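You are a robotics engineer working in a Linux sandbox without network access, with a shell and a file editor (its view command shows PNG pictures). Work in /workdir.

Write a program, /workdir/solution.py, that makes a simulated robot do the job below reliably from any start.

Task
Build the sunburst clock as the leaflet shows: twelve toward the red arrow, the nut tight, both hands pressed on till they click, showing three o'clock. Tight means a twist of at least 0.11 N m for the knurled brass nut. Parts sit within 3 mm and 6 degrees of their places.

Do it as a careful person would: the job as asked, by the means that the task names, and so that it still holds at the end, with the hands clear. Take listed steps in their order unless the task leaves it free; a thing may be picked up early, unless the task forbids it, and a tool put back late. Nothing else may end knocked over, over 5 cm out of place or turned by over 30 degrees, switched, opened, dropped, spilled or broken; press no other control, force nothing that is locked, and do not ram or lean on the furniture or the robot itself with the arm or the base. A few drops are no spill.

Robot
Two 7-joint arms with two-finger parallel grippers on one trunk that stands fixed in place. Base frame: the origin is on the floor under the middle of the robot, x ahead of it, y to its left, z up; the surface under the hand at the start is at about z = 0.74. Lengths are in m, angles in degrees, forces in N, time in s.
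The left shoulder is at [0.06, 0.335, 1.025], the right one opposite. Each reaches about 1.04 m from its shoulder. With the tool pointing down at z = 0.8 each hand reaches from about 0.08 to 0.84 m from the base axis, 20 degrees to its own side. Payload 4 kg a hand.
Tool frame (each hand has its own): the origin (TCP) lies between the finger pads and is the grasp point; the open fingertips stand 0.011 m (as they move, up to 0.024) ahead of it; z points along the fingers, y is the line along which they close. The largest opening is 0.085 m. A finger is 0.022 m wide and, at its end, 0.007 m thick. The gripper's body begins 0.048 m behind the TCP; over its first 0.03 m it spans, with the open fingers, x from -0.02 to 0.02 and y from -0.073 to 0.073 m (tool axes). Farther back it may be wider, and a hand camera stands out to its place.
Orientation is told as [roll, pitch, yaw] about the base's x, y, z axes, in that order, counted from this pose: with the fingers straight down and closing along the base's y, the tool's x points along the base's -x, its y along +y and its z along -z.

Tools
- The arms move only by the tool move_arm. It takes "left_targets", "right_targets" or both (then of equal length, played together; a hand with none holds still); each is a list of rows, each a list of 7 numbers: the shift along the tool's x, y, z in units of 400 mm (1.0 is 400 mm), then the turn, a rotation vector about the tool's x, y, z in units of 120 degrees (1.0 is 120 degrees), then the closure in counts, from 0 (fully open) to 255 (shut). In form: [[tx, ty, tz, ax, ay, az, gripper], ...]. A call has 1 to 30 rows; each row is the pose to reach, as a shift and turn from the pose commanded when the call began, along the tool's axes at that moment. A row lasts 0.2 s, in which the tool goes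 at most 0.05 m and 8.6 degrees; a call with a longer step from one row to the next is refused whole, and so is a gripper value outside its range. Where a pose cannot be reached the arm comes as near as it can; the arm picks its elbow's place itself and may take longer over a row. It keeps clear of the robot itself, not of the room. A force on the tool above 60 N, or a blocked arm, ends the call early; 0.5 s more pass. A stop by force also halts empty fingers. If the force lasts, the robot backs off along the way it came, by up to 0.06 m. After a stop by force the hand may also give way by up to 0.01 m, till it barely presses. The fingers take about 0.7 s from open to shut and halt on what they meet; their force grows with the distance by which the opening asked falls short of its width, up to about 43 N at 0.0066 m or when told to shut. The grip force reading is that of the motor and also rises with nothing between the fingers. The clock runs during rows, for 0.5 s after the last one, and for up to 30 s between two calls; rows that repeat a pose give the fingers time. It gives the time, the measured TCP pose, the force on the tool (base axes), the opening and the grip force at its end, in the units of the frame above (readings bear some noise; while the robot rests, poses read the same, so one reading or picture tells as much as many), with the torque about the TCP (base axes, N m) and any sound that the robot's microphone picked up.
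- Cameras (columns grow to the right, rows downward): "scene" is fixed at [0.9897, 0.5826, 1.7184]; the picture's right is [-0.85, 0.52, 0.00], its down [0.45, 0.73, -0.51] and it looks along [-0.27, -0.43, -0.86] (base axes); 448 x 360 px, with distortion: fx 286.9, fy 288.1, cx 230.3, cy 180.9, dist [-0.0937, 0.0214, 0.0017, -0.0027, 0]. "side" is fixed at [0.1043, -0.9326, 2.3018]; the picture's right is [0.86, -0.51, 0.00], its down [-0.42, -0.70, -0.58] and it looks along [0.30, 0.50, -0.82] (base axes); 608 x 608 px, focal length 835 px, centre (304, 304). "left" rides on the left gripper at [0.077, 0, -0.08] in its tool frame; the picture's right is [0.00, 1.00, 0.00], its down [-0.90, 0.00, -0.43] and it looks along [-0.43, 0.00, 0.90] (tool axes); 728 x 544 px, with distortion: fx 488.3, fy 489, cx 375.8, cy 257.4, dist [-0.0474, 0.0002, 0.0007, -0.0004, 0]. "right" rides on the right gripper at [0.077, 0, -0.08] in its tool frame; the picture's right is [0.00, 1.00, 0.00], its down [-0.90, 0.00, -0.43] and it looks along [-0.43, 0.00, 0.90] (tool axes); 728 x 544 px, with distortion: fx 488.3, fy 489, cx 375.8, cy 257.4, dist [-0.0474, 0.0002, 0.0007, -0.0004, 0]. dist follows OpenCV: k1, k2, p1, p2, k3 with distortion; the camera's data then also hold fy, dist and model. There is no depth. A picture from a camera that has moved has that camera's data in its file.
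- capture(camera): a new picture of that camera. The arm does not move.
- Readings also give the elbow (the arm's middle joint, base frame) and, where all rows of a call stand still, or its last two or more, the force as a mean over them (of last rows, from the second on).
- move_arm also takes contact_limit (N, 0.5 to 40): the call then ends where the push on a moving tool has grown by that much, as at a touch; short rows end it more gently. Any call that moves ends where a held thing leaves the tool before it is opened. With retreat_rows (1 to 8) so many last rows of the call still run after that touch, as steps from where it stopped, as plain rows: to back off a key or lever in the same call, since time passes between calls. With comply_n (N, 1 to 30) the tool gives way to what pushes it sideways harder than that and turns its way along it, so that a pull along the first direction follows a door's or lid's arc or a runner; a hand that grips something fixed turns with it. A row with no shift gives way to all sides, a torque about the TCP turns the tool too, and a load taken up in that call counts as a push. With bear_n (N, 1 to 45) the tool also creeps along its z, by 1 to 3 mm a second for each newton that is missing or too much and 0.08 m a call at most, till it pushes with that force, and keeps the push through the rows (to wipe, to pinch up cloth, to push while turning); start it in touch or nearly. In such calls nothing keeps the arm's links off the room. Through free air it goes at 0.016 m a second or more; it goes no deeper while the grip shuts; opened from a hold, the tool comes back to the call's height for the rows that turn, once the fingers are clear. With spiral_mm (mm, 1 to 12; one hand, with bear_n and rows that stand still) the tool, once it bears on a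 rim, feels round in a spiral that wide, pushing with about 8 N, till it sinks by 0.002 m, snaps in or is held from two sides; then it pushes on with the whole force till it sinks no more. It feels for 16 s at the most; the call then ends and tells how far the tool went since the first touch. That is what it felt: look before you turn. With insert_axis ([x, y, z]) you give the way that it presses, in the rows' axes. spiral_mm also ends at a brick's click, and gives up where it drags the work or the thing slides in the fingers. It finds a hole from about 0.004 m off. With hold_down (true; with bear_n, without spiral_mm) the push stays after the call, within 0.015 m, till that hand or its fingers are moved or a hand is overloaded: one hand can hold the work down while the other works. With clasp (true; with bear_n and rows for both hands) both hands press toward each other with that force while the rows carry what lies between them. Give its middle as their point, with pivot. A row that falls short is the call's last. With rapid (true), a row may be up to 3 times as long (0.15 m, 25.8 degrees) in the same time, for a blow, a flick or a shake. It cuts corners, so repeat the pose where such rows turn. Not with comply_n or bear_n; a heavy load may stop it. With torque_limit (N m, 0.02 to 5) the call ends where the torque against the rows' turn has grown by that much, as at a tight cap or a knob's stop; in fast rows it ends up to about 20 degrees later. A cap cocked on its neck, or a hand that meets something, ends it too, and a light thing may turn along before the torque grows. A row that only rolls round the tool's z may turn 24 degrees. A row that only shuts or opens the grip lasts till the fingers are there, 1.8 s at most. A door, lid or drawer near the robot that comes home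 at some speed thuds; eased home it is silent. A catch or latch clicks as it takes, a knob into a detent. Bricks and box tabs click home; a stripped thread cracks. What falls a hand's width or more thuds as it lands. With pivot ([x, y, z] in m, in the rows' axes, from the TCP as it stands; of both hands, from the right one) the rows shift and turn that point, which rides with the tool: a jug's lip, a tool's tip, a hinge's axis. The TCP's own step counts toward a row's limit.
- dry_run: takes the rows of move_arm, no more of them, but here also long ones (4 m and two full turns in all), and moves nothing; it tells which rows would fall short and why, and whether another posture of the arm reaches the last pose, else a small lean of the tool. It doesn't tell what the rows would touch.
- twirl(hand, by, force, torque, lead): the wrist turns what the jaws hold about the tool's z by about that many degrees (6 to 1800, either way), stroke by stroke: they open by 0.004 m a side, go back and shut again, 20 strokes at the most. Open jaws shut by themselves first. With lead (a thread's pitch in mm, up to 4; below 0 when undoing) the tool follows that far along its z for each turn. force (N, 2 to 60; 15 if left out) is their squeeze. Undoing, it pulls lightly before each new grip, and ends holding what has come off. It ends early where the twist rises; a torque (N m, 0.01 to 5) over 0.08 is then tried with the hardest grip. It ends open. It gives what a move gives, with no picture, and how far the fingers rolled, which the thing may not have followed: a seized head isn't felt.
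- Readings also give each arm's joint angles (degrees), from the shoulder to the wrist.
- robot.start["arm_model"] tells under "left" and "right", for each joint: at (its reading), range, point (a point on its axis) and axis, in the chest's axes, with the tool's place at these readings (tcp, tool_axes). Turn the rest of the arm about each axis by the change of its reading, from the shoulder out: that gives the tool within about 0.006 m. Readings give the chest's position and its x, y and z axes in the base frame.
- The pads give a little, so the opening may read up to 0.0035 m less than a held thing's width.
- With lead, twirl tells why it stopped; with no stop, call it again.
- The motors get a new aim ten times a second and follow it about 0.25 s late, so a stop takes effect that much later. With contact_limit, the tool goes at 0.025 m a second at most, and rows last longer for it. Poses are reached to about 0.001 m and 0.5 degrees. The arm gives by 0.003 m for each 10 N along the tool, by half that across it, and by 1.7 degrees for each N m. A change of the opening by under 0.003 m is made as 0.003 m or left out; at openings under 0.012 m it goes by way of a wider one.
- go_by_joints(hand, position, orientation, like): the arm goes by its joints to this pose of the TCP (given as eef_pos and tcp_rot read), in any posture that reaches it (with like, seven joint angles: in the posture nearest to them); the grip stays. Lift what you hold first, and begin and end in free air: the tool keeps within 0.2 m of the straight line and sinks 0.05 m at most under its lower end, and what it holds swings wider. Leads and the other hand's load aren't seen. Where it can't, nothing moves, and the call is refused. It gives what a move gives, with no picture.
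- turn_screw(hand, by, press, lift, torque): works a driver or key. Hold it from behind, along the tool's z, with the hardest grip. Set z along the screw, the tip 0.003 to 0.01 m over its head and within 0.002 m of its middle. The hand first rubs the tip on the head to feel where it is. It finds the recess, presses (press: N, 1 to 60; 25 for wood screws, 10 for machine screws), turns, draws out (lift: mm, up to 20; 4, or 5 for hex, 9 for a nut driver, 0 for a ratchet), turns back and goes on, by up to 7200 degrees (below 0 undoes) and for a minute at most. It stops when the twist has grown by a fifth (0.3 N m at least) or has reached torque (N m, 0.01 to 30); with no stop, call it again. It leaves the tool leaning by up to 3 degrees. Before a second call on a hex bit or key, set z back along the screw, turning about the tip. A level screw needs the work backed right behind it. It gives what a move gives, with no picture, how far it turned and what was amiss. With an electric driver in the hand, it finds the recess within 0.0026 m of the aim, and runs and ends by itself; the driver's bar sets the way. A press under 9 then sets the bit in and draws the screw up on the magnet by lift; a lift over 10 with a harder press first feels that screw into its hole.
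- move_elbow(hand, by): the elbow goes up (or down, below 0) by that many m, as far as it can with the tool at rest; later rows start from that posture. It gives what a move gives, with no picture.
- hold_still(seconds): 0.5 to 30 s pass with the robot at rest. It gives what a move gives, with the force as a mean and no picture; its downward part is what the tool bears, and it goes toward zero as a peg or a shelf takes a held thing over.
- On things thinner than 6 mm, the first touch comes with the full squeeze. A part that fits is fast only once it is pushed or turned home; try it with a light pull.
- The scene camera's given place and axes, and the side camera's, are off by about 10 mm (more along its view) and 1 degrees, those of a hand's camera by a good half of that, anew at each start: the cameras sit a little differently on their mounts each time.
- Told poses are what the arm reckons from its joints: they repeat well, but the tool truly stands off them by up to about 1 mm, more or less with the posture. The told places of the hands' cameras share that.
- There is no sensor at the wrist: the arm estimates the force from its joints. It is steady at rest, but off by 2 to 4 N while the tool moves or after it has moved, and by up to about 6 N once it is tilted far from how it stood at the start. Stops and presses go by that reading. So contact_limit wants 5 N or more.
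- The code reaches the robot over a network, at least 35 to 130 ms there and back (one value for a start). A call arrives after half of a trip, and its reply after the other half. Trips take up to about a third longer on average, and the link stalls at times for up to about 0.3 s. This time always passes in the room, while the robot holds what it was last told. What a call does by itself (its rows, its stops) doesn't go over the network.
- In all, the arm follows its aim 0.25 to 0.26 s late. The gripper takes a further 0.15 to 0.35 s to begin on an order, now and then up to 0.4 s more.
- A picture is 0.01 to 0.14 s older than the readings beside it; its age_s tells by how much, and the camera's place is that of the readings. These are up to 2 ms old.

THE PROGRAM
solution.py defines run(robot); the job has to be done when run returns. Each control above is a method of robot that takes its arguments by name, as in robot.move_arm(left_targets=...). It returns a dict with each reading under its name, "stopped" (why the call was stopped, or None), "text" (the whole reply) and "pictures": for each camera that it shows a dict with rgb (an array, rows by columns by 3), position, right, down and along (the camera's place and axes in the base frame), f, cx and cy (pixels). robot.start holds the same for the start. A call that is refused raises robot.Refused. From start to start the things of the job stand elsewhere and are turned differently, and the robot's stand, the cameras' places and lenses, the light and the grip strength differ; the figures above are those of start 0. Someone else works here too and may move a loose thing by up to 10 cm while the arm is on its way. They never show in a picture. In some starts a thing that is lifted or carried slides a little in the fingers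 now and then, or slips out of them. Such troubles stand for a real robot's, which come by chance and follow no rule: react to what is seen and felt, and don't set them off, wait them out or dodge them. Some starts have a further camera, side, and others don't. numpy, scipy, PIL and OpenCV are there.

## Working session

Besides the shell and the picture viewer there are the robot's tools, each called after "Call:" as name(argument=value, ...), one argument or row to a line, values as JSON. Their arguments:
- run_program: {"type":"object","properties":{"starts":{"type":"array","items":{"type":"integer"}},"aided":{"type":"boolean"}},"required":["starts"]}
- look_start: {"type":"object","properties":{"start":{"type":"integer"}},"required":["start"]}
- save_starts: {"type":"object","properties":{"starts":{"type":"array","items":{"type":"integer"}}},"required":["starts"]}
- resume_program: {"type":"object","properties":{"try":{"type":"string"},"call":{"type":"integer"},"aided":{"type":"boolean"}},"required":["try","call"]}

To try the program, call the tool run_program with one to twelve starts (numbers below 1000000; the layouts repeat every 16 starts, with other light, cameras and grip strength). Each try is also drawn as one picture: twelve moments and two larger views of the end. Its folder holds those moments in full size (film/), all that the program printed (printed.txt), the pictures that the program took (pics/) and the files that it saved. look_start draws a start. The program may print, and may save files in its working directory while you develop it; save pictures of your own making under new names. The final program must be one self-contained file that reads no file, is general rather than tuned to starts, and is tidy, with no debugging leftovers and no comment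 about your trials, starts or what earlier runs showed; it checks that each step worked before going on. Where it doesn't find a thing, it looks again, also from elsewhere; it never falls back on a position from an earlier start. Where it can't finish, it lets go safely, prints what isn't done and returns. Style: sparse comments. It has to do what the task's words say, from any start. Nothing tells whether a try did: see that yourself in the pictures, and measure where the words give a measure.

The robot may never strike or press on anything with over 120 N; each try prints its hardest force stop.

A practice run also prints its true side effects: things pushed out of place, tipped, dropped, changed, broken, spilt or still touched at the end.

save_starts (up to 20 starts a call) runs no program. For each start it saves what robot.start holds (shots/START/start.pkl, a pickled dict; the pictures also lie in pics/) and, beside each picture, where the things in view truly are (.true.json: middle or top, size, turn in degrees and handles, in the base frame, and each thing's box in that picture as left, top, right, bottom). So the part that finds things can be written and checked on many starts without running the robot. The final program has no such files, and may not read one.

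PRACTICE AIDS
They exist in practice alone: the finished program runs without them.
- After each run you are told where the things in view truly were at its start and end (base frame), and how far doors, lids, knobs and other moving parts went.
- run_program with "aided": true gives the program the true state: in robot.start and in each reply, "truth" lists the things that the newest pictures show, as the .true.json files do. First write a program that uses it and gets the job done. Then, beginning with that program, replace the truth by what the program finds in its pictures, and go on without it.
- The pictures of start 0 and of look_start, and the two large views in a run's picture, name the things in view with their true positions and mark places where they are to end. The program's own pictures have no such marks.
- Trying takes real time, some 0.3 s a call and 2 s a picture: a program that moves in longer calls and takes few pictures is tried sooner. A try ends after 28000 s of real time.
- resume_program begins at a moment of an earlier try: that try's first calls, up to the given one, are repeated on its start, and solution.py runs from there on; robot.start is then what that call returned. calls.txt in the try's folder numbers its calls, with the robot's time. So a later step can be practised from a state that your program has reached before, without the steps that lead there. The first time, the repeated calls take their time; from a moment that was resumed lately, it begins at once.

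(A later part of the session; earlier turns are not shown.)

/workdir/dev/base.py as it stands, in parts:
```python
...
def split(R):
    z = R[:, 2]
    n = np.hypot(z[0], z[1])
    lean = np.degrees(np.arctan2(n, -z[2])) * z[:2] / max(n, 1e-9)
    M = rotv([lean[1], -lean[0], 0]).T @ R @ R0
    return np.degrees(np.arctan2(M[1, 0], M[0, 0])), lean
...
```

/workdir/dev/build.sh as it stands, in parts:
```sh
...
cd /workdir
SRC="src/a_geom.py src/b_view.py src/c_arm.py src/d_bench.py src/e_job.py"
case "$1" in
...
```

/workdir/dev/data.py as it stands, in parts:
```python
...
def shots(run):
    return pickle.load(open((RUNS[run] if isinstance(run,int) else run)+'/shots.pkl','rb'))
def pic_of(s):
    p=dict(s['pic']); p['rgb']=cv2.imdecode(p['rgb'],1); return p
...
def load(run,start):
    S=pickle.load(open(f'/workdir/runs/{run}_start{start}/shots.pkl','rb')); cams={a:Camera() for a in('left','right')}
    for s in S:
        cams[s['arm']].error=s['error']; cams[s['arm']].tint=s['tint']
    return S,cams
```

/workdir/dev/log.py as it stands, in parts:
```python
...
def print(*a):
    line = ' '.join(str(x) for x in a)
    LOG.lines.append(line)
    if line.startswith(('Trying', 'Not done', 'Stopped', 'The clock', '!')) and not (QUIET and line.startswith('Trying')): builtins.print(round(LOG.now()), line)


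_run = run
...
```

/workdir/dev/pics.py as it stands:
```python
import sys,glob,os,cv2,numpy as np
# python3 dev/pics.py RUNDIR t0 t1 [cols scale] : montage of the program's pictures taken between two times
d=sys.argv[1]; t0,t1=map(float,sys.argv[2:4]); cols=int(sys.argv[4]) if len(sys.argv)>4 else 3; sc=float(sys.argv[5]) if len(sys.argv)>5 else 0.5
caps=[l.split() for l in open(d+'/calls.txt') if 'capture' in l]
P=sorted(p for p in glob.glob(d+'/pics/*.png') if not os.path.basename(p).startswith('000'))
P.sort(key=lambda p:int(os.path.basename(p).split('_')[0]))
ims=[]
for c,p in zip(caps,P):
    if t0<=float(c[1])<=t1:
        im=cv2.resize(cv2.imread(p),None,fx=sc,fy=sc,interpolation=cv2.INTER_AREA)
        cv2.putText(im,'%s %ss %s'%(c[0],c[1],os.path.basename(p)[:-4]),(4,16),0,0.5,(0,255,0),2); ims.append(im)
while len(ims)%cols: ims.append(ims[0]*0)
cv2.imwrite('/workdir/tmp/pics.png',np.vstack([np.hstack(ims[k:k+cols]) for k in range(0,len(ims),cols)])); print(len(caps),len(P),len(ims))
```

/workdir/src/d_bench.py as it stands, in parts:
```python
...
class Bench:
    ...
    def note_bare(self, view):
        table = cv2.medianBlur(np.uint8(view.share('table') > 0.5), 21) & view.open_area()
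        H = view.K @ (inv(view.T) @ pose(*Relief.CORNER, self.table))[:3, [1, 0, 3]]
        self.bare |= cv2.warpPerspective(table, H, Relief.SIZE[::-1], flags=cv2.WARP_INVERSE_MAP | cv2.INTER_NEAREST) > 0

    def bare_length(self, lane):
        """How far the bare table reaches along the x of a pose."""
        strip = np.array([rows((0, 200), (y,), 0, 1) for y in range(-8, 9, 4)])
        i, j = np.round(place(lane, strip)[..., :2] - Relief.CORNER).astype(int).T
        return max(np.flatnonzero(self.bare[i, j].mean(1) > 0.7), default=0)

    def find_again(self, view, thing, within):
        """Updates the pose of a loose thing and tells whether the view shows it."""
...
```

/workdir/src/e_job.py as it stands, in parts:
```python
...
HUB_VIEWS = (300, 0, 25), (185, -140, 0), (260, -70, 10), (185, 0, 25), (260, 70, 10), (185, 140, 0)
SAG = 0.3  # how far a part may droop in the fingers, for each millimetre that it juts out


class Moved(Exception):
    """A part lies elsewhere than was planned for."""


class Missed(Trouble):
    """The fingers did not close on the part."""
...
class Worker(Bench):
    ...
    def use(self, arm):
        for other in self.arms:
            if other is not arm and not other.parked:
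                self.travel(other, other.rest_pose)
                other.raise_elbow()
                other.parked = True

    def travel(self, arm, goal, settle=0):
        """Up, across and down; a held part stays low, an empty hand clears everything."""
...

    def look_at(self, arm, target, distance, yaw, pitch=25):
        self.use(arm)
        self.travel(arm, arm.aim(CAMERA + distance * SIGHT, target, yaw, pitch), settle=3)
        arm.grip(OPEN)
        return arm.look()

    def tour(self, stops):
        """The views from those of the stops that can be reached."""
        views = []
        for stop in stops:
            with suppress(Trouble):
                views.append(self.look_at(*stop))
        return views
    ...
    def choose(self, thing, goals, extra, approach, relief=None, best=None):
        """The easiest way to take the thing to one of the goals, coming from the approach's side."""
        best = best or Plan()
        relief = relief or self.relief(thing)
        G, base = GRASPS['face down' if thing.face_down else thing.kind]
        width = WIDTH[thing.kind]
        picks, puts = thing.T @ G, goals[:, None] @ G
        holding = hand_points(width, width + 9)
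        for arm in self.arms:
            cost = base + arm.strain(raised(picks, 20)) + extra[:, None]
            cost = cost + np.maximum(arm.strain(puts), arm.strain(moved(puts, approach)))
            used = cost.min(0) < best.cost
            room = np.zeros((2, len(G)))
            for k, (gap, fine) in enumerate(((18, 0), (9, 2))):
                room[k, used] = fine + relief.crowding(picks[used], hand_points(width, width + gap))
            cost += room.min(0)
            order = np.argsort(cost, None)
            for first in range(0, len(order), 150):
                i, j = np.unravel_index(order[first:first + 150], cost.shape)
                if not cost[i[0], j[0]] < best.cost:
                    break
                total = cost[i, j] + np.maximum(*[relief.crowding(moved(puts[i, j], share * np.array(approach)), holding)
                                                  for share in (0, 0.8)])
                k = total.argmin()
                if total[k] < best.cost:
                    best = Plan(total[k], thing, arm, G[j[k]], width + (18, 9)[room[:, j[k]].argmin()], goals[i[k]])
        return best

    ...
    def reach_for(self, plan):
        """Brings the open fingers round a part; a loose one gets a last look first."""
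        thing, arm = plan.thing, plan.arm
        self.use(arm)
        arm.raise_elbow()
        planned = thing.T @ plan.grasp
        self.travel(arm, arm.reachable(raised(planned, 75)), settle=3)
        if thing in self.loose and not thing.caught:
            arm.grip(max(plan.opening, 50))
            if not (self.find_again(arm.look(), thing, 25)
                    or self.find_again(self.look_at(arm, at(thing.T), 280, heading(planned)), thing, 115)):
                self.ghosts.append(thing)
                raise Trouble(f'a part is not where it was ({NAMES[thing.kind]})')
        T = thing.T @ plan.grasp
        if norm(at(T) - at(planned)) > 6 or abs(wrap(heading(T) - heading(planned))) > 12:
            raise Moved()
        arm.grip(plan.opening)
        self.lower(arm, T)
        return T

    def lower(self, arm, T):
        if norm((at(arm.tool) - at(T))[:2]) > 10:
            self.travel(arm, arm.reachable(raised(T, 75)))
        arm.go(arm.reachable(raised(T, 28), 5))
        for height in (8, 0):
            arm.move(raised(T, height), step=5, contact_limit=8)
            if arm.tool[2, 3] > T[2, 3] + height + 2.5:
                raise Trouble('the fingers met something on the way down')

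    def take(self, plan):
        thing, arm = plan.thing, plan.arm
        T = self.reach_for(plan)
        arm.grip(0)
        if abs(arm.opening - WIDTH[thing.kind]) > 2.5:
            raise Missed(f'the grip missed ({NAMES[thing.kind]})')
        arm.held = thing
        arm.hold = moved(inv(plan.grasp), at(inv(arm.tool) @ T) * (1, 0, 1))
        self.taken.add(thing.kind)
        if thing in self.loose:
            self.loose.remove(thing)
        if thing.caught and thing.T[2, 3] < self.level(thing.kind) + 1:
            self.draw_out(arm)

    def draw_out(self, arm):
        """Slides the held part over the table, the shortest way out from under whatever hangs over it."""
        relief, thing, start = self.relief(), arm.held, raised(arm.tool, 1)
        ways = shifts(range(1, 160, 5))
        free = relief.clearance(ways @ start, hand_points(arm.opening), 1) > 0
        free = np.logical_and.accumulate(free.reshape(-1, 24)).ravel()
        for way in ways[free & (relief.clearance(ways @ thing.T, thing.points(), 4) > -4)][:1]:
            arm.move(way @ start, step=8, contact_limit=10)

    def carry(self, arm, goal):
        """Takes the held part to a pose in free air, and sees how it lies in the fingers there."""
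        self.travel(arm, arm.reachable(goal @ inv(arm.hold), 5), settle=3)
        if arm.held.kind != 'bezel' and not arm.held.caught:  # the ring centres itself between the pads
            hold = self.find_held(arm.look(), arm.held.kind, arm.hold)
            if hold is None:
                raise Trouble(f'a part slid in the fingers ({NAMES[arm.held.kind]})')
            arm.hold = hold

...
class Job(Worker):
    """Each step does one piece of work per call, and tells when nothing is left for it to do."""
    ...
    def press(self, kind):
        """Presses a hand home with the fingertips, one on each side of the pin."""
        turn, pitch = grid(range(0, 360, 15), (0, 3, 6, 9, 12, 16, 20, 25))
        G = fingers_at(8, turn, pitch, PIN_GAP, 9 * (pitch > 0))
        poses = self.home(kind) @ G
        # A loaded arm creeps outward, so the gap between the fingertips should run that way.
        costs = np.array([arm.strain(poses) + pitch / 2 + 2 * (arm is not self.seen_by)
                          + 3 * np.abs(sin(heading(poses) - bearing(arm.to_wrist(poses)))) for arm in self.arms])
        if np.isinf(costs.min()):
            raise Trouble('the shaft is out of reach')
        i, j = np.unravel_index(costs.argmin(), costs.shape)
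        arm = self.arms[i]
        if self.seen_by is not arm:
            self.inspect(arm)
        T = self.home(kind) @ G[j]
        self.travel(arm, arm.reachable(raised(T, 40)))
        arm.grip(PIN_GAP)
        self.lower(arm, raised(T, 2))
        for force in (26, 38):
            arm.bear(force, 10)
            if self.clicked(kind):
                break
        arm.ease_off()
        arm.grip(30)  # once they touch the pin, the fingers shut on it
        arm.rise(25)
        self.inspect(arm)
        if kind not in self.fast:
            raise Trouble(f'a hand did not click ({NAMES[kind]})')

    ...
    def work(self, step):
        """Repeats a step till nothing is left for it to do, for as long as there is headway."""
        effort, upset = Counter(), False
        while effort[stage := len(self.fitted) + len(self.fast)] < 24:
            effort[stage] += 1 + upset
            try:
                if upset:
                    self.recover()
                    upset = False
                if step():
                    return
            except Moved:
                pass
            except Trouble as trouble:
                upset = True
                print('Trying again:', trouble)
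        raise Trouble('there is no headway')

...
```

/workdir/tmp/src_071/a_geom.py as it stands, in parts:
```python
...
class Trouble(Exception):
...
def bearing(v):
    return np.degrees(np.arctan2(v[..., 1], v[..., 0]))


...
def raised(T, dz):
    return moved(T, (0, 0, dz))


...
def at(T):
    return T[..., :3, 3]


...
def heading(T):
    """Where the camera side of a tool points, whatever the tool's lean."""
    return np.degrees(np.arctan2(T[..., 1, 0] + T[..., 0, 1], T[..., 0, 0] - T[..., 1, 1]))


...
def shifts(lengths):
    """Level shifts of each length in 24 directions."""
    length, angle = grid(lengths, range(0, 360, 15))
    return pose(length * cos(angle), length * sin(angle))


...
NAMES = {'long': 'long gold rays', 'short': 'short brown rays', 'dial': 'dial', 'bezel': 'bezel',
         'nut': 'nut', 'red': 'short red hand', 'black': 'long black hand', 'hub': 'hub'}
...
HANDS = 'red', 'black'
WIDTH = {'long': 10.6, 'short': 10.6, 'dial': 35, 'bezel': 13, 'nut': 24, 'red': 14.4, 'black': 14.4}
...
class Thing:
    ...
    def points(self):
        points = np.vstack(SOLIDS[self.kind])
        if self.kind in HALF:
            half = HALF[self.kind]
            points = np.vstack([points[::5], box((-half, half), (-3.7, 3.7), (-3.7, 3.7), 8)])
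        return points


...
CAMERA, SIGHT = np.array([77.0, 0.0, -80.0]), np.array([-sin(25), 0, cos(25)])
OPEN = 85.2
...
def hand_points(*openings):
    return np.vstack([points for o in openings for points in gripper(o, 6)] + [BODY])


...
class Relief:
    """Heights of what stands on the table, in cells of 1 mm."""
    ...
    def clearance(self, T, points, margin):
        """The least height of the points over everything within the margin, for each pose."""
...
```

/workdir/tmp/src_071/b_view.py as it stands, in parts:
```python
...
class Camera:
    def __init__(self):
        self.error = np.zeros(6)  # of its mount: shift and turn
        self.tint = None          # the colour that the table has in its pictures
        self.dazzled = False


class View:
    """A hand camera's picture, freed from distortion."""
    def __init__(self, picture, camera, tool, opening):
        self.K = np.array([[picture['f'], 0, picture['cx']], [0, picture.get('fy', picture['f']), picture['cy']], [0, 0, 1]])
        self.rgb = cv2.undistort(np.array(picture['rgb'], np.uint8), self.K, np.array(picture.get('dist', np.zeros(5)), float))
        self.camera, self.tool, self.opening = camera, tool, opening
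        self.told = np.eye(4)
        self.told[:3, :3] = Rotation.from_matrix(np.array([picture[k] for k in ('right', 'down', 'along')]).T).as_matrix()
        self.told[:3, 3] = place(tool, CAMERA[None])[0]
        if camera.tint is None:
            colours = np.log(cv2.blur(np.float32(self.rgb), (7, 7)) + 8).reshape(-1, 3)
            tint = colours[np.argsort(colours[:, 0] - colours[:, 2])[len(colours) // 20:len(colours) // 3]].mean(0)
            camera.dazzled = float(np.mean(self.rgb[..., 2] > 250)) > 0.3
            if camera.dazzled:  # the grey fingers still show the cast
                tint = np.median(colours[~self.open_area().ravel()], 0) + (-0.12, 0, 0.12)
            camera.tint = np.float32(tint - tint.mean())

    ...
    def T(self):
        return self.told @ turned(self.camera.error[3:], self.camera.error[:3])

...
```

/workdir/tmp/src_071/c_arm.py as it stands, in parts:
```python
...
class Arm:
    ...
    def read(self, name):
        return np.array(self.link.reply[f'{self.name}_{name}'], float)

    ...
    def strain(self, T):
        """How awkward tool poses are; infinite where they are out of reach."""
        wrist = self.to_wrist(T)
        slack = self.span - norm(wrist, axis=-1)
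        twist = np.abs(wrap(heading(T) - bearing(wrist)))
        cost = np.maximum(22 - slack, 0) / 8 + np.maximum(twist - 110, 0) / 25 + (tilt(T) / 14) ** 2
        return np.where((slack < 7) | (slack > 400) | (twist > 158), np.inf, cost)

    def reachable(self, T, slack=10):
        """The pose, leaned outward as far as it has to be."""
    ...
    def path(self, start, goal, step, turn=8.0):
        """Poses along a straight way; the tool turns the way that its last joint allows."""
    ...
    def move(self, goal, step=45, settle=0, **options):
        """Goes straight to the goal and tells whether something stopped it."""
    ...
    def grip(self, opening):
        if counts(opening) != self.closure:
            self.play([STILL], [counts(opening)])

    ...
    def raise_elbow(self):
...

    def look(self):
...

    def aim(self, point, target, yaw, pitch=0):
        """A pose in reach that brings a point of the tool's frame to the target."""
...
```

View /workdir/tmp/pics.png

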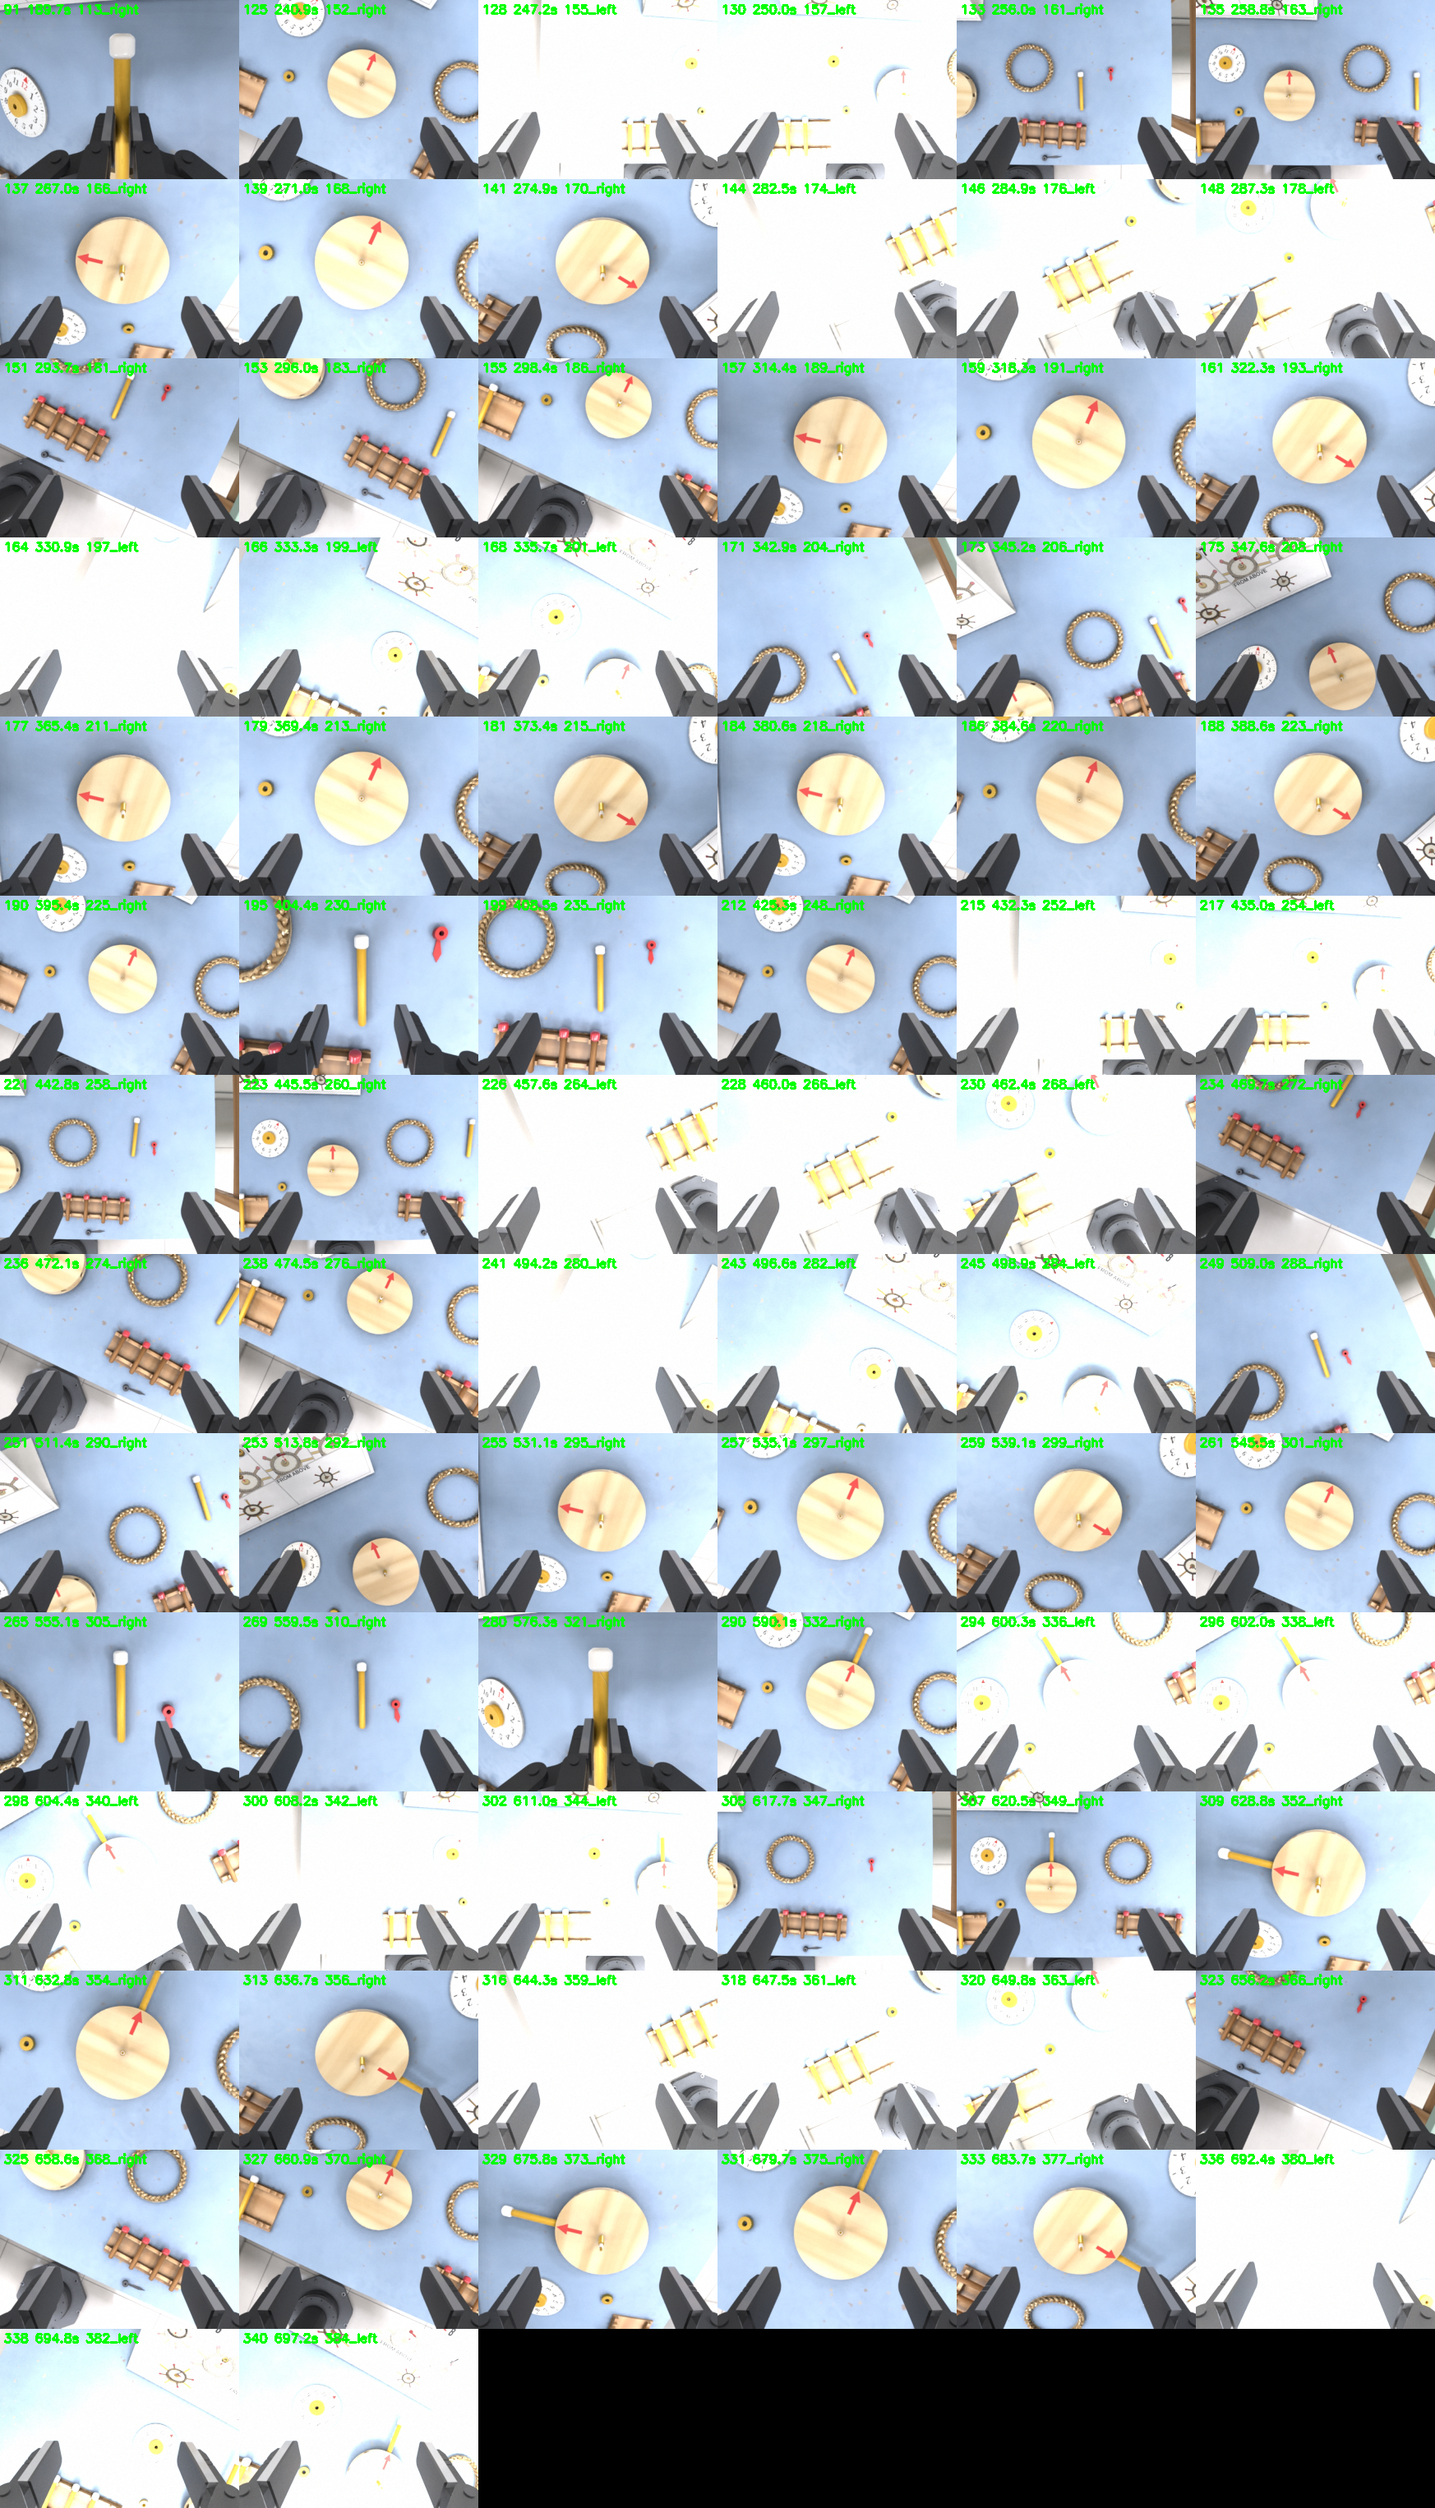

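```bash
cd /workdir; awk '$2>495 && $2<760' runs/074_start70001/calls.txt | tr '\n' ';' | sed 's/ s move_arm//g; s/ s capture/C/g' | cut -c1-1800; echo; python3 dev/pics.py runs/074_start70001 505 690 6 0.36
cat > tmp/sat.py <<'E'
import glob,os,cv2,numpy as np
seen={}
for d in sorted(glob.glob('runs/*_start*')):
    s=int(d.split('start')[1])
    if s in seen: continue
    out={}
    for a in('left','right'):
        P=sorted([p for p in glob.glob(d+'/pics/*_%s.png'%a) if not os.path.basename(p).startswith('000')],key=lambda p:int(os.path.basename(p).split('_')[0]))[:2]
        if len(P)==2:
            im=np.array([cv2.imread(p) for p in P]); out[a]=[(im[...,k]>250).mean((1,2)).round(2).tolist() for k in(2,1,0)]
    if len(out)==2: seen[s]=(d,out)
R=[(o[a][2][0],d,a,o[a]) for d,o in seen.values() for a in o]
print(len(R))
for r in sorted(R,reverse=True)[:12]: print(r[1:])
E
python3 tmp/sat.py; cat dev/dazzle_left.py; cat dev/t_glare.py | head -30; ls shots | wc -l
```

```text
306 498.1;307 498.1C;308 500.8;309 500.8C;310 504.1;311 506.9;312 507.0C;313 509.6;314 509.7C;315 518.0;316 521.5;317 521.6C;318 524.2;319 525.6;320 526.9;321 527.0C;322 528.2;323 529.2;324 530.6;325 531.5;326 532.9;327 534.1;328 535.3;329 536.6;330 539.2;331 540.8;332 540.8C;333 544.3;334 544.3C;335 547.0;336 547.0C;337 550.8;338 554.4;339 554.4C;340 557.0;341 557.1C;342 564.6;343 570.4;344 570.5C;345 574.3;346 574.3C;347 578.2;348 578.2C;349 584.1;350 586.5;351 586.6C;352 590.4;353 590.5C;354 594.3;355 594.5C;356 599.3;357 599.4C;358 601.6;359 601.7C;360 603.9;361 604.0C;362 607.5;363 611.1;364 611.1C;365 613.4;366 613.4C;367 615.6;368 615.7C;369 630.3;370 631.3 s move_elbow;371 637.0;372 637.1C;373 641.0;374 641.0C;375 644.9;376 644.9C;377 650.6;378 652.9;379 653.0C;380 656.8;381 656.9C;382 660.7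;383 660.8C;384 664.8;385 664.9C;386 667.4;387 667.4C;388 669.6;389 669.7C;390 673.7;391 677.4;392 677.5C;393 679.7;394 679.8C;395 682.1;396 682.1C;397 702.0;398 702.8 s move_elbow;399 708.6;400 708.6C;401 712.5;402 712.5C;403 716.4;404 716.4C;405 722.4;406 724.7;407 724.8C;408 728.6;409 728.7C;410 732.5;411 732.7C;412 737.8;413 737.9C;414 743.0;415 744.4;416 745.4;417 747.0;418 747.9;419 749.3;420 750.5;421 751.7;422 752.5;423 757.3;424 758.9;425 759.0C;

385 385 36
240
('runs/074_start70014', 'left', [[0.84, 0.71], [0.84, 0.79], [0.82, 0.77]])
('runs/048_start1048', 'right', [[0.39, 0.2], [0.7, 0.46], [0.72, 0.68]])
('runs/044_start165', 'right', [[0.16, 0.27], [0.28, 0.63], [0.69, 0.73]])
('runs/065_start334', 'right', [[0.12, 0.14], [0.17, 0.08], [0.52, 0.12]])
('runs/066_start50012', 'right', [[0.04, 0.07], [0.08, 0.08], [0.4, 0.43]])
('runs/022_start7', 'right', [[0.11, 0.05], [0.23, 0.03], [0.36, 0.1]])
('runs/004_start0', 'left', [[0.48, 0.0], [0.32, 0.0], [0.29, 0.0]])
('runs/044_start161', 'right', [[0.08, 0.11], [0.11, 0.07], [0.24, 0.08]])
('runs/005_start3', 'left', [[0.09, 0.1], [0.01, 0.01], [0.21, 0.1]])
('runs/066_start342', 'right', [[0.07, 0.07], [0.05, 0.04], [0.19, 0.1]])
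('runs/025_start114', 'left', [[0.06, 0.1], [0.12, 0.09], [0.16, 0.05]])
('runs/058_start322', 'left', [[0.05, 0.09], [0.04, 0.05], [0.14, 0.05]])


def experiment(robot):
    capture = robot.capture
    level = {a: np.median(np.asarray(robot.start['pictures'][a]['rgb'])[100:380, :, 1]) for a in ('left', 'right')}
    gain = 1 if max(level.values()) > 235 else 255 / level['left']
    class R:
        def __getattr__(self, name): return getattr(robot, name)
        def capture(self, camera):
            r = capture(camera=camera)
            if camera == 'left': r['pictures'][camera]['rgb'] = np.uint8(np.clip(np.asarray(r['pictures'][camera]['rgb']) * gain, 0, 255))
            return r
    print('! gain', round(gain, 2))
    _run(R())
exec(open('/workdir/dev/data.py').read())
level=float(sys.argv[1]); what=sys.argv[2]; runs=[a.split(':') for a in sys.argv[3:]]
def views(S,errs,bad):
    cams={a:Camera() for a in('left','right')}; gain={}
    for a,i in(('left',0),('right',2)):
        gain[a]=max(level/np.median(pic_of(S[i])['rgb'][100:380,...,1]),1) if a in bad else 1
        if np.median(pic_of(S[i])['rgb'][100:380,...,1])>235: gain[a]=1
        cams[a].error=errs[a].error
    def get(s):
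        p=pic_of(s); p['rgb']=np.uint8(np.clip(p['rgb']*gain[s['arm']],0,255)); return View(p,cams[s['arm']],s['tool'],s['opening'])
    get(S[0]); get(S[2]); return get,cams
R=collections.defaultdict(list)
for run,start in runs:
    S,errs=load(run,start); good,_=views(S,errs,()); bad,bc=views(S,errs,('left','right'))
    if 's' in what:
        first=[s for s in S if s['tag']=='reach_for'][0]; ref=bench_of(first).loose
        for side in((),('left',),('right',)):
            get,cams=views(S,errs,side); V=[get(s) for s in S[:4]]
            hubs=[f for v in V for f in v.search('hub',778)]
            b=bench_of(first); b.fitted={}
            if not hubs or norm(at(max(hubs,key=lambda f:f[0])[1])-at(b.hub.T))>12: print(start,side,'HUB',[(round(float(s),2),at(T).round()) for s,T in hubs])
            b.take_stock(V)
            out=[(t.kind,at(t.T).round()) for t in b.loose if min([norm(at(t.T)-at(r.T)) for r in ref if r.kind==t.kind]+[99])>5]
            e0={a:c.error.copy() for a,c in cams.items()}
            for c in cams.values(): c.error=np.zeros(6)
            H=calibrate([get(s) for s in S if s['tag']=='prepare'],moved(b.hub.T,(2,2,0)))
            print(start,side,'lack',[k for k in KIT if b.lacking(k)],'off',out,'bare',b.bare.sum()//1000,'cal',*[(cams[a].error-e0[a])[:3].round(1) for a in side])
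    for i,s in enumerate(S):
        if s['tag']=='inspect' and 'i' in what:
            res=[]
116
```

View /workdir/tmp/pics.png

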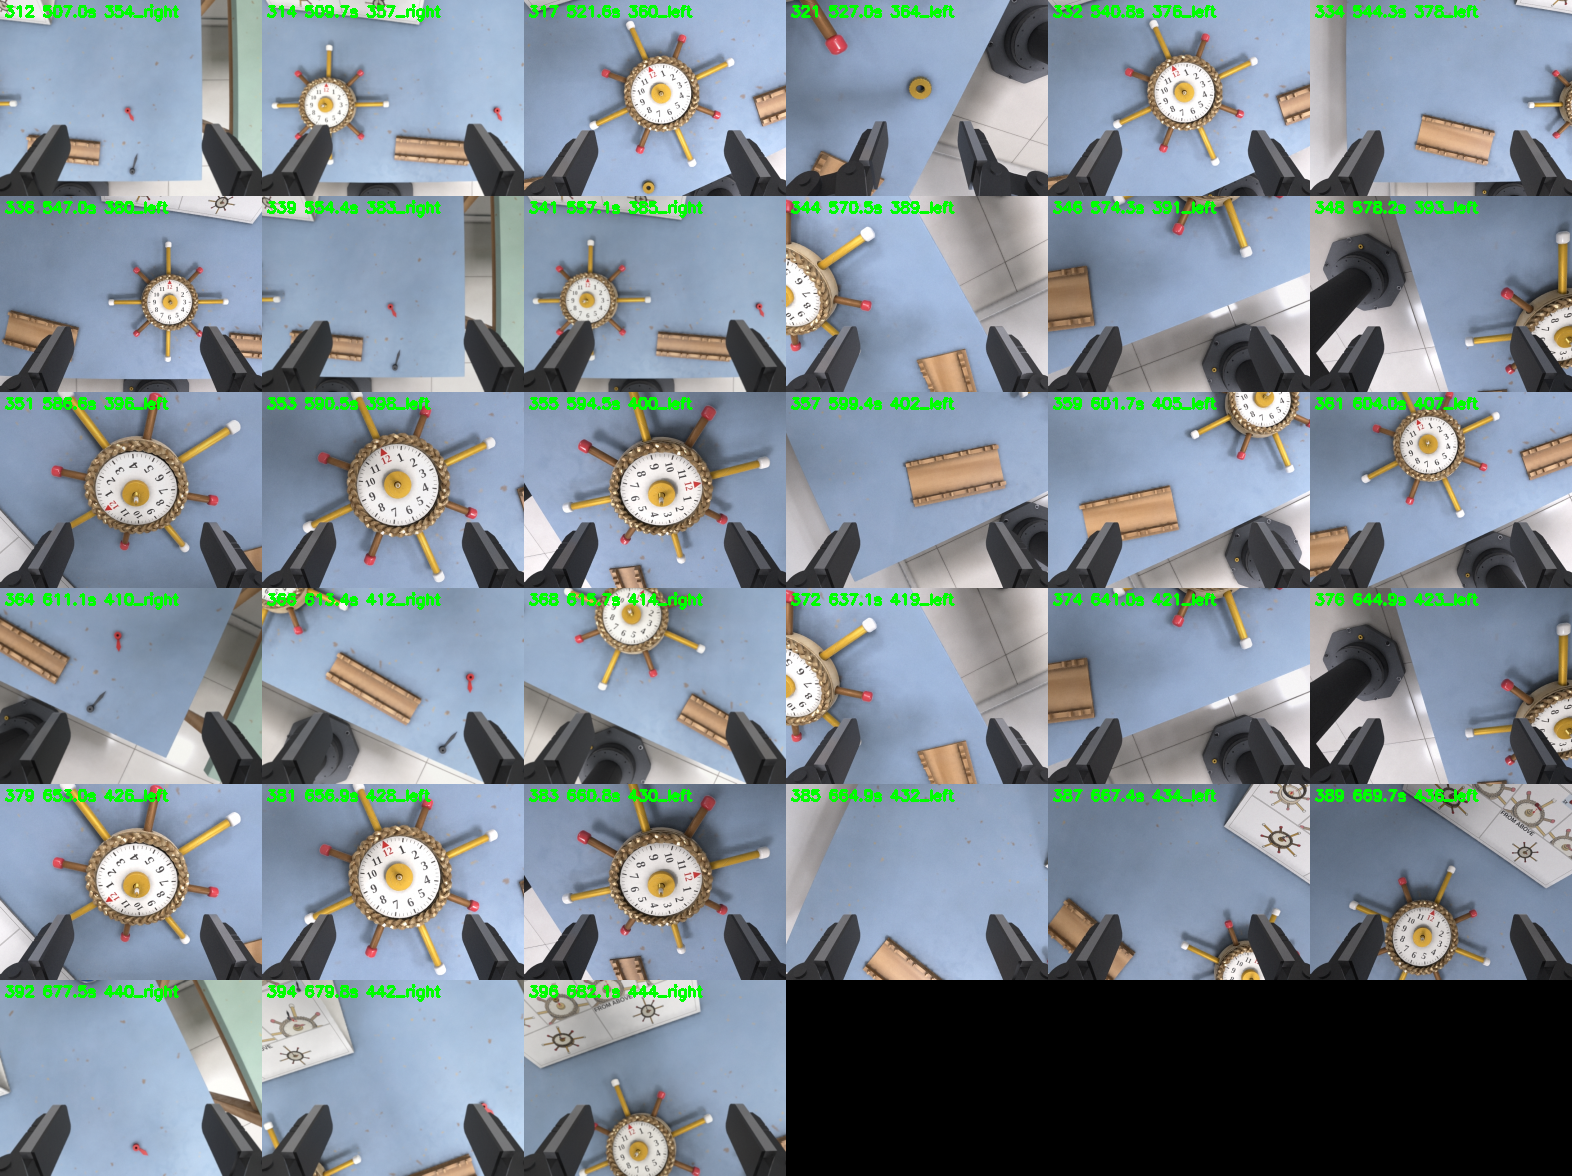

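```bash
cd /workdir; grep -n "def shifts" -A8 src/a_geom.py; sed -n '/^class Relief/,$p' src/a_geom.py; grep -n "^WIDTH\|^HANDS\|^SEAT\|^LOOSE\|^HALF\|^PIN_TOP\|^def bearing" -A1 src/a_geom.py; sed -n '/^def hand_points/,/^$/p' src/a_geom.py; nproc; cat dev/data.py | head -30; grep -h "hub " runs/062_start323/log.txt | head -12 | cut -c1-60
```

```text
95:def shifts(lengths):
96-    """Level shifts of each length in 24 directions."""
97-    length, angle = grid(lengths, range(0, 360, 15))
98-    return pose(length * cos(angle), length * sin(angle))
99-
100-
101-def ring(r, z, n=60):
102-    a = np.arange(n) * 360 / n
103-    return np.stack([r * cos(a), r * sin(a), np.full(n, float(z))], -1)
class Relief:
    """Heights of what stands on the table, in cells of 1 mm."""
    CORNER, SIZE = np.array([300, -800]), (800, 1600)

    def __init__(self, things, ground):
        solids = [points for thing in things for points in thing.solids()]
        self.z = np.full(self.SIZE, ground, np.float32)
        for points in sorted(solids, key=lambda p: p[:, 2].max()):
            outline = cv2.convexHull(np.round(points[:, 1::-1] - self.CORNER[::-1]).astype(np.int32))
            cv2.fillConvexPoly(self.z, outline, float(points[:, 2].max()))
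        self.grown = {}

    def clearance(self, T, points, margin):
        """The least height of the points over everything within the margin, for each pose."""
        if margin not in self.grown:
            self.grown[margin] = cv2.dilate(self.z, cv2.getStructuringElement(cv2.MORPH_ELLIPSE, (2 * margin + 1,) * 2))
        if T.ndim > 2 and len(T) > 200:
            return np.concatenate([self.clearance(some, points, margin) for some in np.array_split(T, len(T) // 100)])
        P = place(T.astype(np.float32), points.astype(np.float32))
        i, j = [np.clip(P[..., k] - self.CORNER[k] + 0.5, 0, self.SIZE[k] - 1).astype(int) for k in (0, 1)]
        return (P[..., 2] - self.grown[margin][i, j]).min(-1)

    def crowding(self, T, points):
        """No cost with room to spare, an infinite one for a collision."""
        cost = np.where(self.clearance(T, points, 1) < 0.8, np.inf, 0)
        for margin, fine in ((2, 4), (4, 2), (7, 1)):
            free = np.isfinite(cost)
            cost[free] += fine * (self.clearance(T[free], points, margin) < 1.2)
        return cost
35:def bearing(v):
36-    return np.degrees(np.arctan2(v[..., 1], v[..., 0]))
--
128:HALF = {'long': 56.5, 'short': 40.5}
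129-HOLES = {'long': (0, 90, 180, -90), 'short': (45, 135, -135, -45)}
--
132:SEAT = {'dial': 0, 'bezel': 0, 'nut': 13, 'red': 23, 'black': 31}
133:LOOSE = {'dial': 0, 'bezel': 0, 'nut': 19, 'red': 24, 'black': 32}  # before screwing or pressing
134-POINTS_TO = {'dial': 0, 'red': -90, 'black': 0}
135:HANDS = 'red', 'black'
136:WIDTH = {'long': 10.6, 'short': 10.6, 'dial': 35, 'bezel': 13, 'nut': 24, 'red': 14.4, 'black': 14.4}
137-TIP_FLOOR = {'dial': 5.2, 'bezel': 4.5, 'nut': 1.6, 'red': 2.2, 'black': 2.2}
def hand_points(*openings):
    return np.vstack([points for o in openings for points in gripper(o, 6)] + [BODY])

2
import sys,pickle,glob,time,os
for f in ('src/a_geom.py','src/b_view.py','src/d_bench.py'): exec(open('/workdir/'+f).read())
def from_truth(t):
    n=t['name']; c=np.array(t['centre'])*1000; a=t['yaw']+90
    if 'hub' in n: return Thing('hub',pose(*c,a))
    if 'rest' in n: return Thing('long rest' if t['size'][1]>0.08 else 'short rest',pose(c[0],c[1],c[2]-9,a))
    if 'ray' in n: return Thing(n.split()[0],pose(c[0],c[1],757.5 if abs(c[2]-758)<1 else c[2],a))
    if 'dial' in n: return Thing('dial',pose(c[0],c[1],t['foot_top_z'][0]*1000,a))
    if 'bezel' in n: return Thing('bezel',pose(c[0],c[1],c[2]-6,a))
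    if 'nut' in n: return Thing('nut',pose(c[0],c[1],c[2]-4,a))
    if 'red' in n: return Thing('red',pose(c[0],c[1],c[2]-4,a-90)@pose(-13.7))
    if 'black' in n: return Thing('black',pose(c[0],c[1],c[2]-4,a)@pose(-21.7))
RUNS={int(p.split('start')[1]):p for p in sorted(glob.glob('/workdir/runs/020_start*')+glob.glob('/workdir/runs/022_start*'))}
def shots(run):
    return pickle.load(open((RUNS[run] if isinstance(run,int) else run)+'/shots.pkl','rb'))
def pic_of(s):
    p=dict(s['pic']); p['rgb']=cv2.imdecode(p['rgb'],1); return p
def view_of(s,cams=None):
    return View(pic_of(s),cams[s['arm']] if cams else Camera(),s['tool'],s['opening'])
def cams_of(r,S,calibrated=True):
    cams={a:Camera() for a in ('left','right')}
    for s in S[:4]: view_of(s,cams)
    if calibrated:
        for a in cams: cams[a].error=MOUNTS[r,a]
    return cams
def things_of(s): return [t for t in map(from_truth,s['truth'] or []) if t]
def bgr(a): return np.clip(a,0,255).astype(np.uint8)[:,:,::-1].copy()
def mont(ims,cols,path,scale=1):
    h=max(i.shape[0] for i in ims); w=max(i.shape[1] for i in ims)
    rows=(len(ims)+cols-1)//cols
     cams [-1.2 -0.6 12.  -0.1 -0.7  0.4] [ 3.3 -3.9 -2.7 -0
```

```bash
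cd /workdir; mkdir -p tmp/src_072 && cp src/* tmp/src_072/; python3 - <<'E'
def sub(path, a, b):
    s = open(path).read(); assert s.count(a) == 1, (path, a, s.count(a)); open(path, 'w').write(s.replace(a, b))
V, B, J = 'src/b_view.py', 'src/d_bench.py', 'src/e_job.py'
sub(V, "        self.dazzled = False\n", "        self.dazzled = False      # the table is washed out\n        self.blind = False        # so is the wood\n")
sub(V, "            if camera.dazzled:  # the grey", "            camera.blind = float(np.mean(self.rgb.min(2) > 250)) > 0.45\n            if camera.dazzled:  # the grey")

sub(J, '''    def look_at(self, arm, target, distance, yaw, pitch=25):
        self.use(arm)
        self.travel(arm, arm.aim(CAMERA + distance * SIGHT, target, yaw, pitch), settle=3)
        arm.grip(OPEN)
        return arm.look()
''', '''    def eye(self, arm):
        """The arm that looks for this one: itself, unless glare blinds its camera."""
        return min(arm, *self.arms, key=lambda arm: arm.camera.blind)

    def look_at(self, arm, target, distance, yaw, pitch=25):
        eye = self.eye(arm)
        yaw += bearing(target - eye.shoulder) - bearing(target - arm.shoulder)
        self.use(eye)
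        self.travel(eye, eye.aim(CAMERA + distance * SIGHT, target, yaw, pitch), settle=3)
        eye.grip(OPEN)
        view = eye.look()
        return view if self.eye(eye) is eye else self.look_at(eye, target, distance, yaw, pitch)
''')
sub(J, '''            cost = base + arm.strain(raised(picks, 20)) + extra[:, None]
''', '''            cost = base + arm.strain(raised(picks, 20)) + extra[:, None] + 15 * (self.eye(arm) is not arm)
''')
sub(J, '''        self.use(arm)
        arm.raise_elbow()
        planned = thing.T @ plan.grasp
        self.travel(arm, arm.reachable(raised(planned, 75)), settle=3)
        if thing in self.loose and not thing.caught:
            arm.grip(max(plan.opening, 50))
            if not (self.find_again(arm.look(), thing, 25)
                    or self.find_again(self.look_at(arm, at(thing.T), 280, heading(planned)), thing, 115)):
                self.ghosts.append(thing)
                raise Trouble(f'a part is not where it was ({NAMES[thing.kind]})')
''', '''        planned = thing.T @ plan.grasp
        loose = thing in self.loose and not thing.caught
        if loose and self.eye(arm) is not arm:
            self.look_again(arm, thing, bearing(at(thing.T) - arm.shoulder))
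        self.use(arm)
        arm.raise_elbow()
        self.travel(arm, arm.reachable(raised(planned, 75)), settle=3)
        if loose and self.eye(arm) is arm:
            arm.grip(max(plan.opening, 50))
            if not self.find_again(arm.look(), thing, 25):
                self.look_again(arm, thing, heading(planned))
''')
sub(J, '''    def lower(self, arm, T):
''', '''    def look_again(self, arm, thing, yaw):
        if not self.find_again(self.look_at(arm, at(thing.T), 280, yaw), thing, 115):
            self.ghosts.append(thing)
            raise Trouble(f'a part is not where it was ({NAMES[thing.kind]})')

    def lower(self, arm, T):
''')
sub(J, '''        if thing.caught and thing.T[2, 3] < self.level(thing.kind) + 1:
            self.draw_out(arm)

    def draw_out(self, arm):
        """Slides the held part over the table, the shortest way out from under whatever hangs over it."""
        relief, thing, start = self.relief(), arm.held, raised(arm.tool, 1)
        ways = shifts(range(1, 160, 5))
        free = relief.clearance(ways @ start, hand_points(arm.opening), 1) > 0
        free = np.logical_and.accumulate(free.reshape(-1, 24)).ravel()
        for way in ways[free & (relief.clearance(ways @ thing.T, thing.points(), 4) > -4)][:1]:
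            arm.move(way @ start, step=8, contact_limit=10)
''', '''        if thing.T[2, 3] < self.level(thing.kind) + 1:
            if thing.caught:
                self.draw_out(arm)
            elif thing.kind in ('nut', *HANDS):
                self.draw_in(arm)

    def draw_out(self, arm):
        """Slides the held part over the table, the shortest way out from under whatever hangs over it."""
        relief, thing, start = self.relief(), arm.held, raised(arm.tool, 1)
        free = unbroken(relief.clearance(SLIDES @ start, hand_points(arm.opening), 1) > 0)
        for way in SLIDES[free & (relief.clearance(SLIDES @ thing.T, thing.points(), 4) > -4)][:1]:
            arm.move(way @ start, step=8, contact_limit=10)

    def draw_in(self, arm):
        """Moves a small part away from the table's edge, over which it might roll if it fell."""
        relief, thing, start = self.relief(), arm.held, raised(arm.tool, 2)
        free = unbroken((relief.clearance(SLIDES @ start, hand_points(arm.opening), 4) > 0) & np.isfinite(arm.strain(SLIDES @ start))
                        & (relief.clearance(SLIDES @ thing.T, thing.points(), 6) > -4))
        inward = np.minimum(at(SLIDES)[:, 0], self.front_edge() + 120 - thing.T[0, 3])
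        gain = (inward - norm(at(SLIDES), axis=1) / 3) * free
        if gain.max() > 10:
            arm.move(start, step=4)
            arm.move(SLIDES[gain.argmax()] @ start, step=8, contact_limit=10)
''')
sub(J, '''        if arm.held.kind != 'bezel' and not arm.held.caught:  # the ring centres itself between the pads
''', '''        if arm.held.kind != 'bezel' and not arm.held.caught and self.eye(arm) is arm:  # the ring centres itself
''')
sub(J, '''SAG = 0.3  # how far a part may droop in the fingers, for each millimetre that it juts out
''', '''SAG = 0.3  # how far a part may droop in the fingers, for each millimetre that it juts out
SLIDES = shifts(range(1, 160, 5))


def unbroken(free):
    """Which slides are free all the way, given which are free at their end."""
    return np.logical_and.accumulate(free.reshape(-1, 24)).ravel()
''')
sub(J, '''        costs = np.array([arm.strain(poses) + pitch / 2 + 2 * (arm is not self.seen_by)
''', '''        costs = np.array([arm.strain(poses) + pitch / 2 + 2 * (arm is not self.seen_by) + 30 * (self.eye(arm) is not arm)
''')
sub(J, '''            effort[stage] += 1 + upset
''', '''            effort[stage] += 1 + upset * (1 + 3 * any(map(self.lacking, WIDTH)))
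''')
sub(B, '''    def bare_length(self, lane):
''', '''    def front_edge(self):
        return Relief.CORNER[0] + np.argmax(self.bare.sum(1) > 300)

    def bare_length(self, lane):
''')
E
cat > dev/blind.py <<'E'


def experiment(robot):
    capture = robot.capture
    level = {a: np.median(np.asarray(robot.start['pictures'][a]['rgb'])[100:380, :, 1]) for a in ('left', 'right')}
    side = None if max(level.values()) > 250 else ('left', 'right')[int(level['left'] + level['right']) % 2]
    class R:
        def __getattr__(self, name): return getattr(robot, name)
        def capture(self, camera):
            r = capture(camera=camera)
            if camera == side: r['pictures'][camera]['rgb'] = np.uint8(np.clip(np.asarray(r['pictures'][camera]['rgb']) * 3.0, 0, 255))
            return r
    print('! blinded', side)
    edge = Bench.front_edge
    Bench.front_edge = lambda b: (print('     edge', edge(b)), edge(b))[1]
    work = Job.work
    n = [0]
    rec = Job.recover
    def limited(job):
        n[0] += 1
        if n[0] > 3: raise RuntimeError('enough')
        rec(job)
    Job.recover = limited
    _run(R())
E
dev/build.sh dev/blind.py
cat > tmp/t_edge.py <<'E'
exec(open('/workdir/dev/data.py').read())
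for d in sorted(glob.glob('runs/06[12]_start*/shots.pkl')+glob.glob('runs/048_start1048/shots.pkl')):
    S=pickle.load(open(d,'rb')); cams={a:Camera() for a in('left','right')}; b=Bench()
    for s in S[:4]: b.note_bare(View(pic_of(s),cams[s['arm']],s['tool'],s['opening']))
    H={a:np.mean([at(t['world']['hub']) for s,t in zip(S,S[1:]) if s['tag']=='inspect' and s['arm']==a],0) for a in cams}
    print(d,b.front_edge(),[c.blind for c in cams.values()],(H['left']-H['right']).round(1))
E
python3 tmp/t_edge.py 2>&1 | tail -20
python3 - <<'E'
import pickle,numpy as np,cv2
for s,d in [(70014,'074'),(356,'074'),(358,'074'),(70001,'074'),(352,'073'),(355,'073'),(349,'073'),(350,'073'),(351,'073'),(353,'073'),(354,'073'),(344,'072'),(345,'072'),(346,'072'),(347,'072'),(348,'072'),(343,'072'),(357,'072')]:
    L={a:np.median(cv2.imread('runs/%s_start%d/pics/000_%s.png'%(d,s,a))[100:380,:,1]) for a in('left','right')}
    print(s,s%16,L,('left','right')[int(L['left']+L['right'])%2])
E
```

```text
1944 solution.py
numpy/_core/fromnumeric.py:3860: RuntimeWarning: Mean of empty slice.
  return _methods._mean(a, axis=axis, dtype=dtype,
numpy/_core/_methods.py:144: RuntimeWarning: invalid value encountered in scalar divide
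  ret = ret.dtype.type(ret / rcount)
runs/048_start1048/shots.pkl 482 [False, False] [-0.9  0.6  0. ]
runs/061_start322/shots.pkl 300 [False, False] nan
runs/062_start323/shots.pkl 475 [False, False] nan
70014 14 {'left': np.float64(255.0), 'right': np.float64(210.0)} right
356 4 {'left': np.float64(174.0), 'right': np.float64(206.0)} left
358 6 {'left': np.float64(165.0), 'right': np.float64(162.0)} right
70001 1 {'left': np.float64(167.0), 'right': np.float64(175.0)} left
352 0 {'left': np.float64(183.0), 'right': np.float64(172.0)} right
355 3 {'left': np.float64(193.0), 'right': np.float64(179.0)} left
349 13 {'left': np.float64(177.0), 'right': np.float64(154.0)} right
350 14 {'left': np.float64(168.0), 'right': np.float64(166.0)} left
351 15 {'left': np.float64(181.0), 'right': np.float64(190.0)} right
353 1 {'left': np.float64(181.0), 'right': np.float64(185.0)} left
354 2 {'left': np.float64(194.0), 'right': np.float64(182.0)} left
344 8 {'left': np.float64(169.0), 'right': np.float64(163.0)} left
345 9 {'left': np.float64(162.0), 'right': np.float64(163.0)} right
346 10 {'left': np.float64(168.0), 'right': np.float64(175.0)} right
347 11 {'left': np.float64(178.0), 'right': np.float64(180.0)} left
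348 12 {'left': np.float64(173.0), 'right': np.float64(142.0)} right
343 7 {'left': np.float64(160.0), 'right': np.float64(181.0)} right
357 5 {'left': np.float64(173.0), 'right': np.float64(186.0)} right
```

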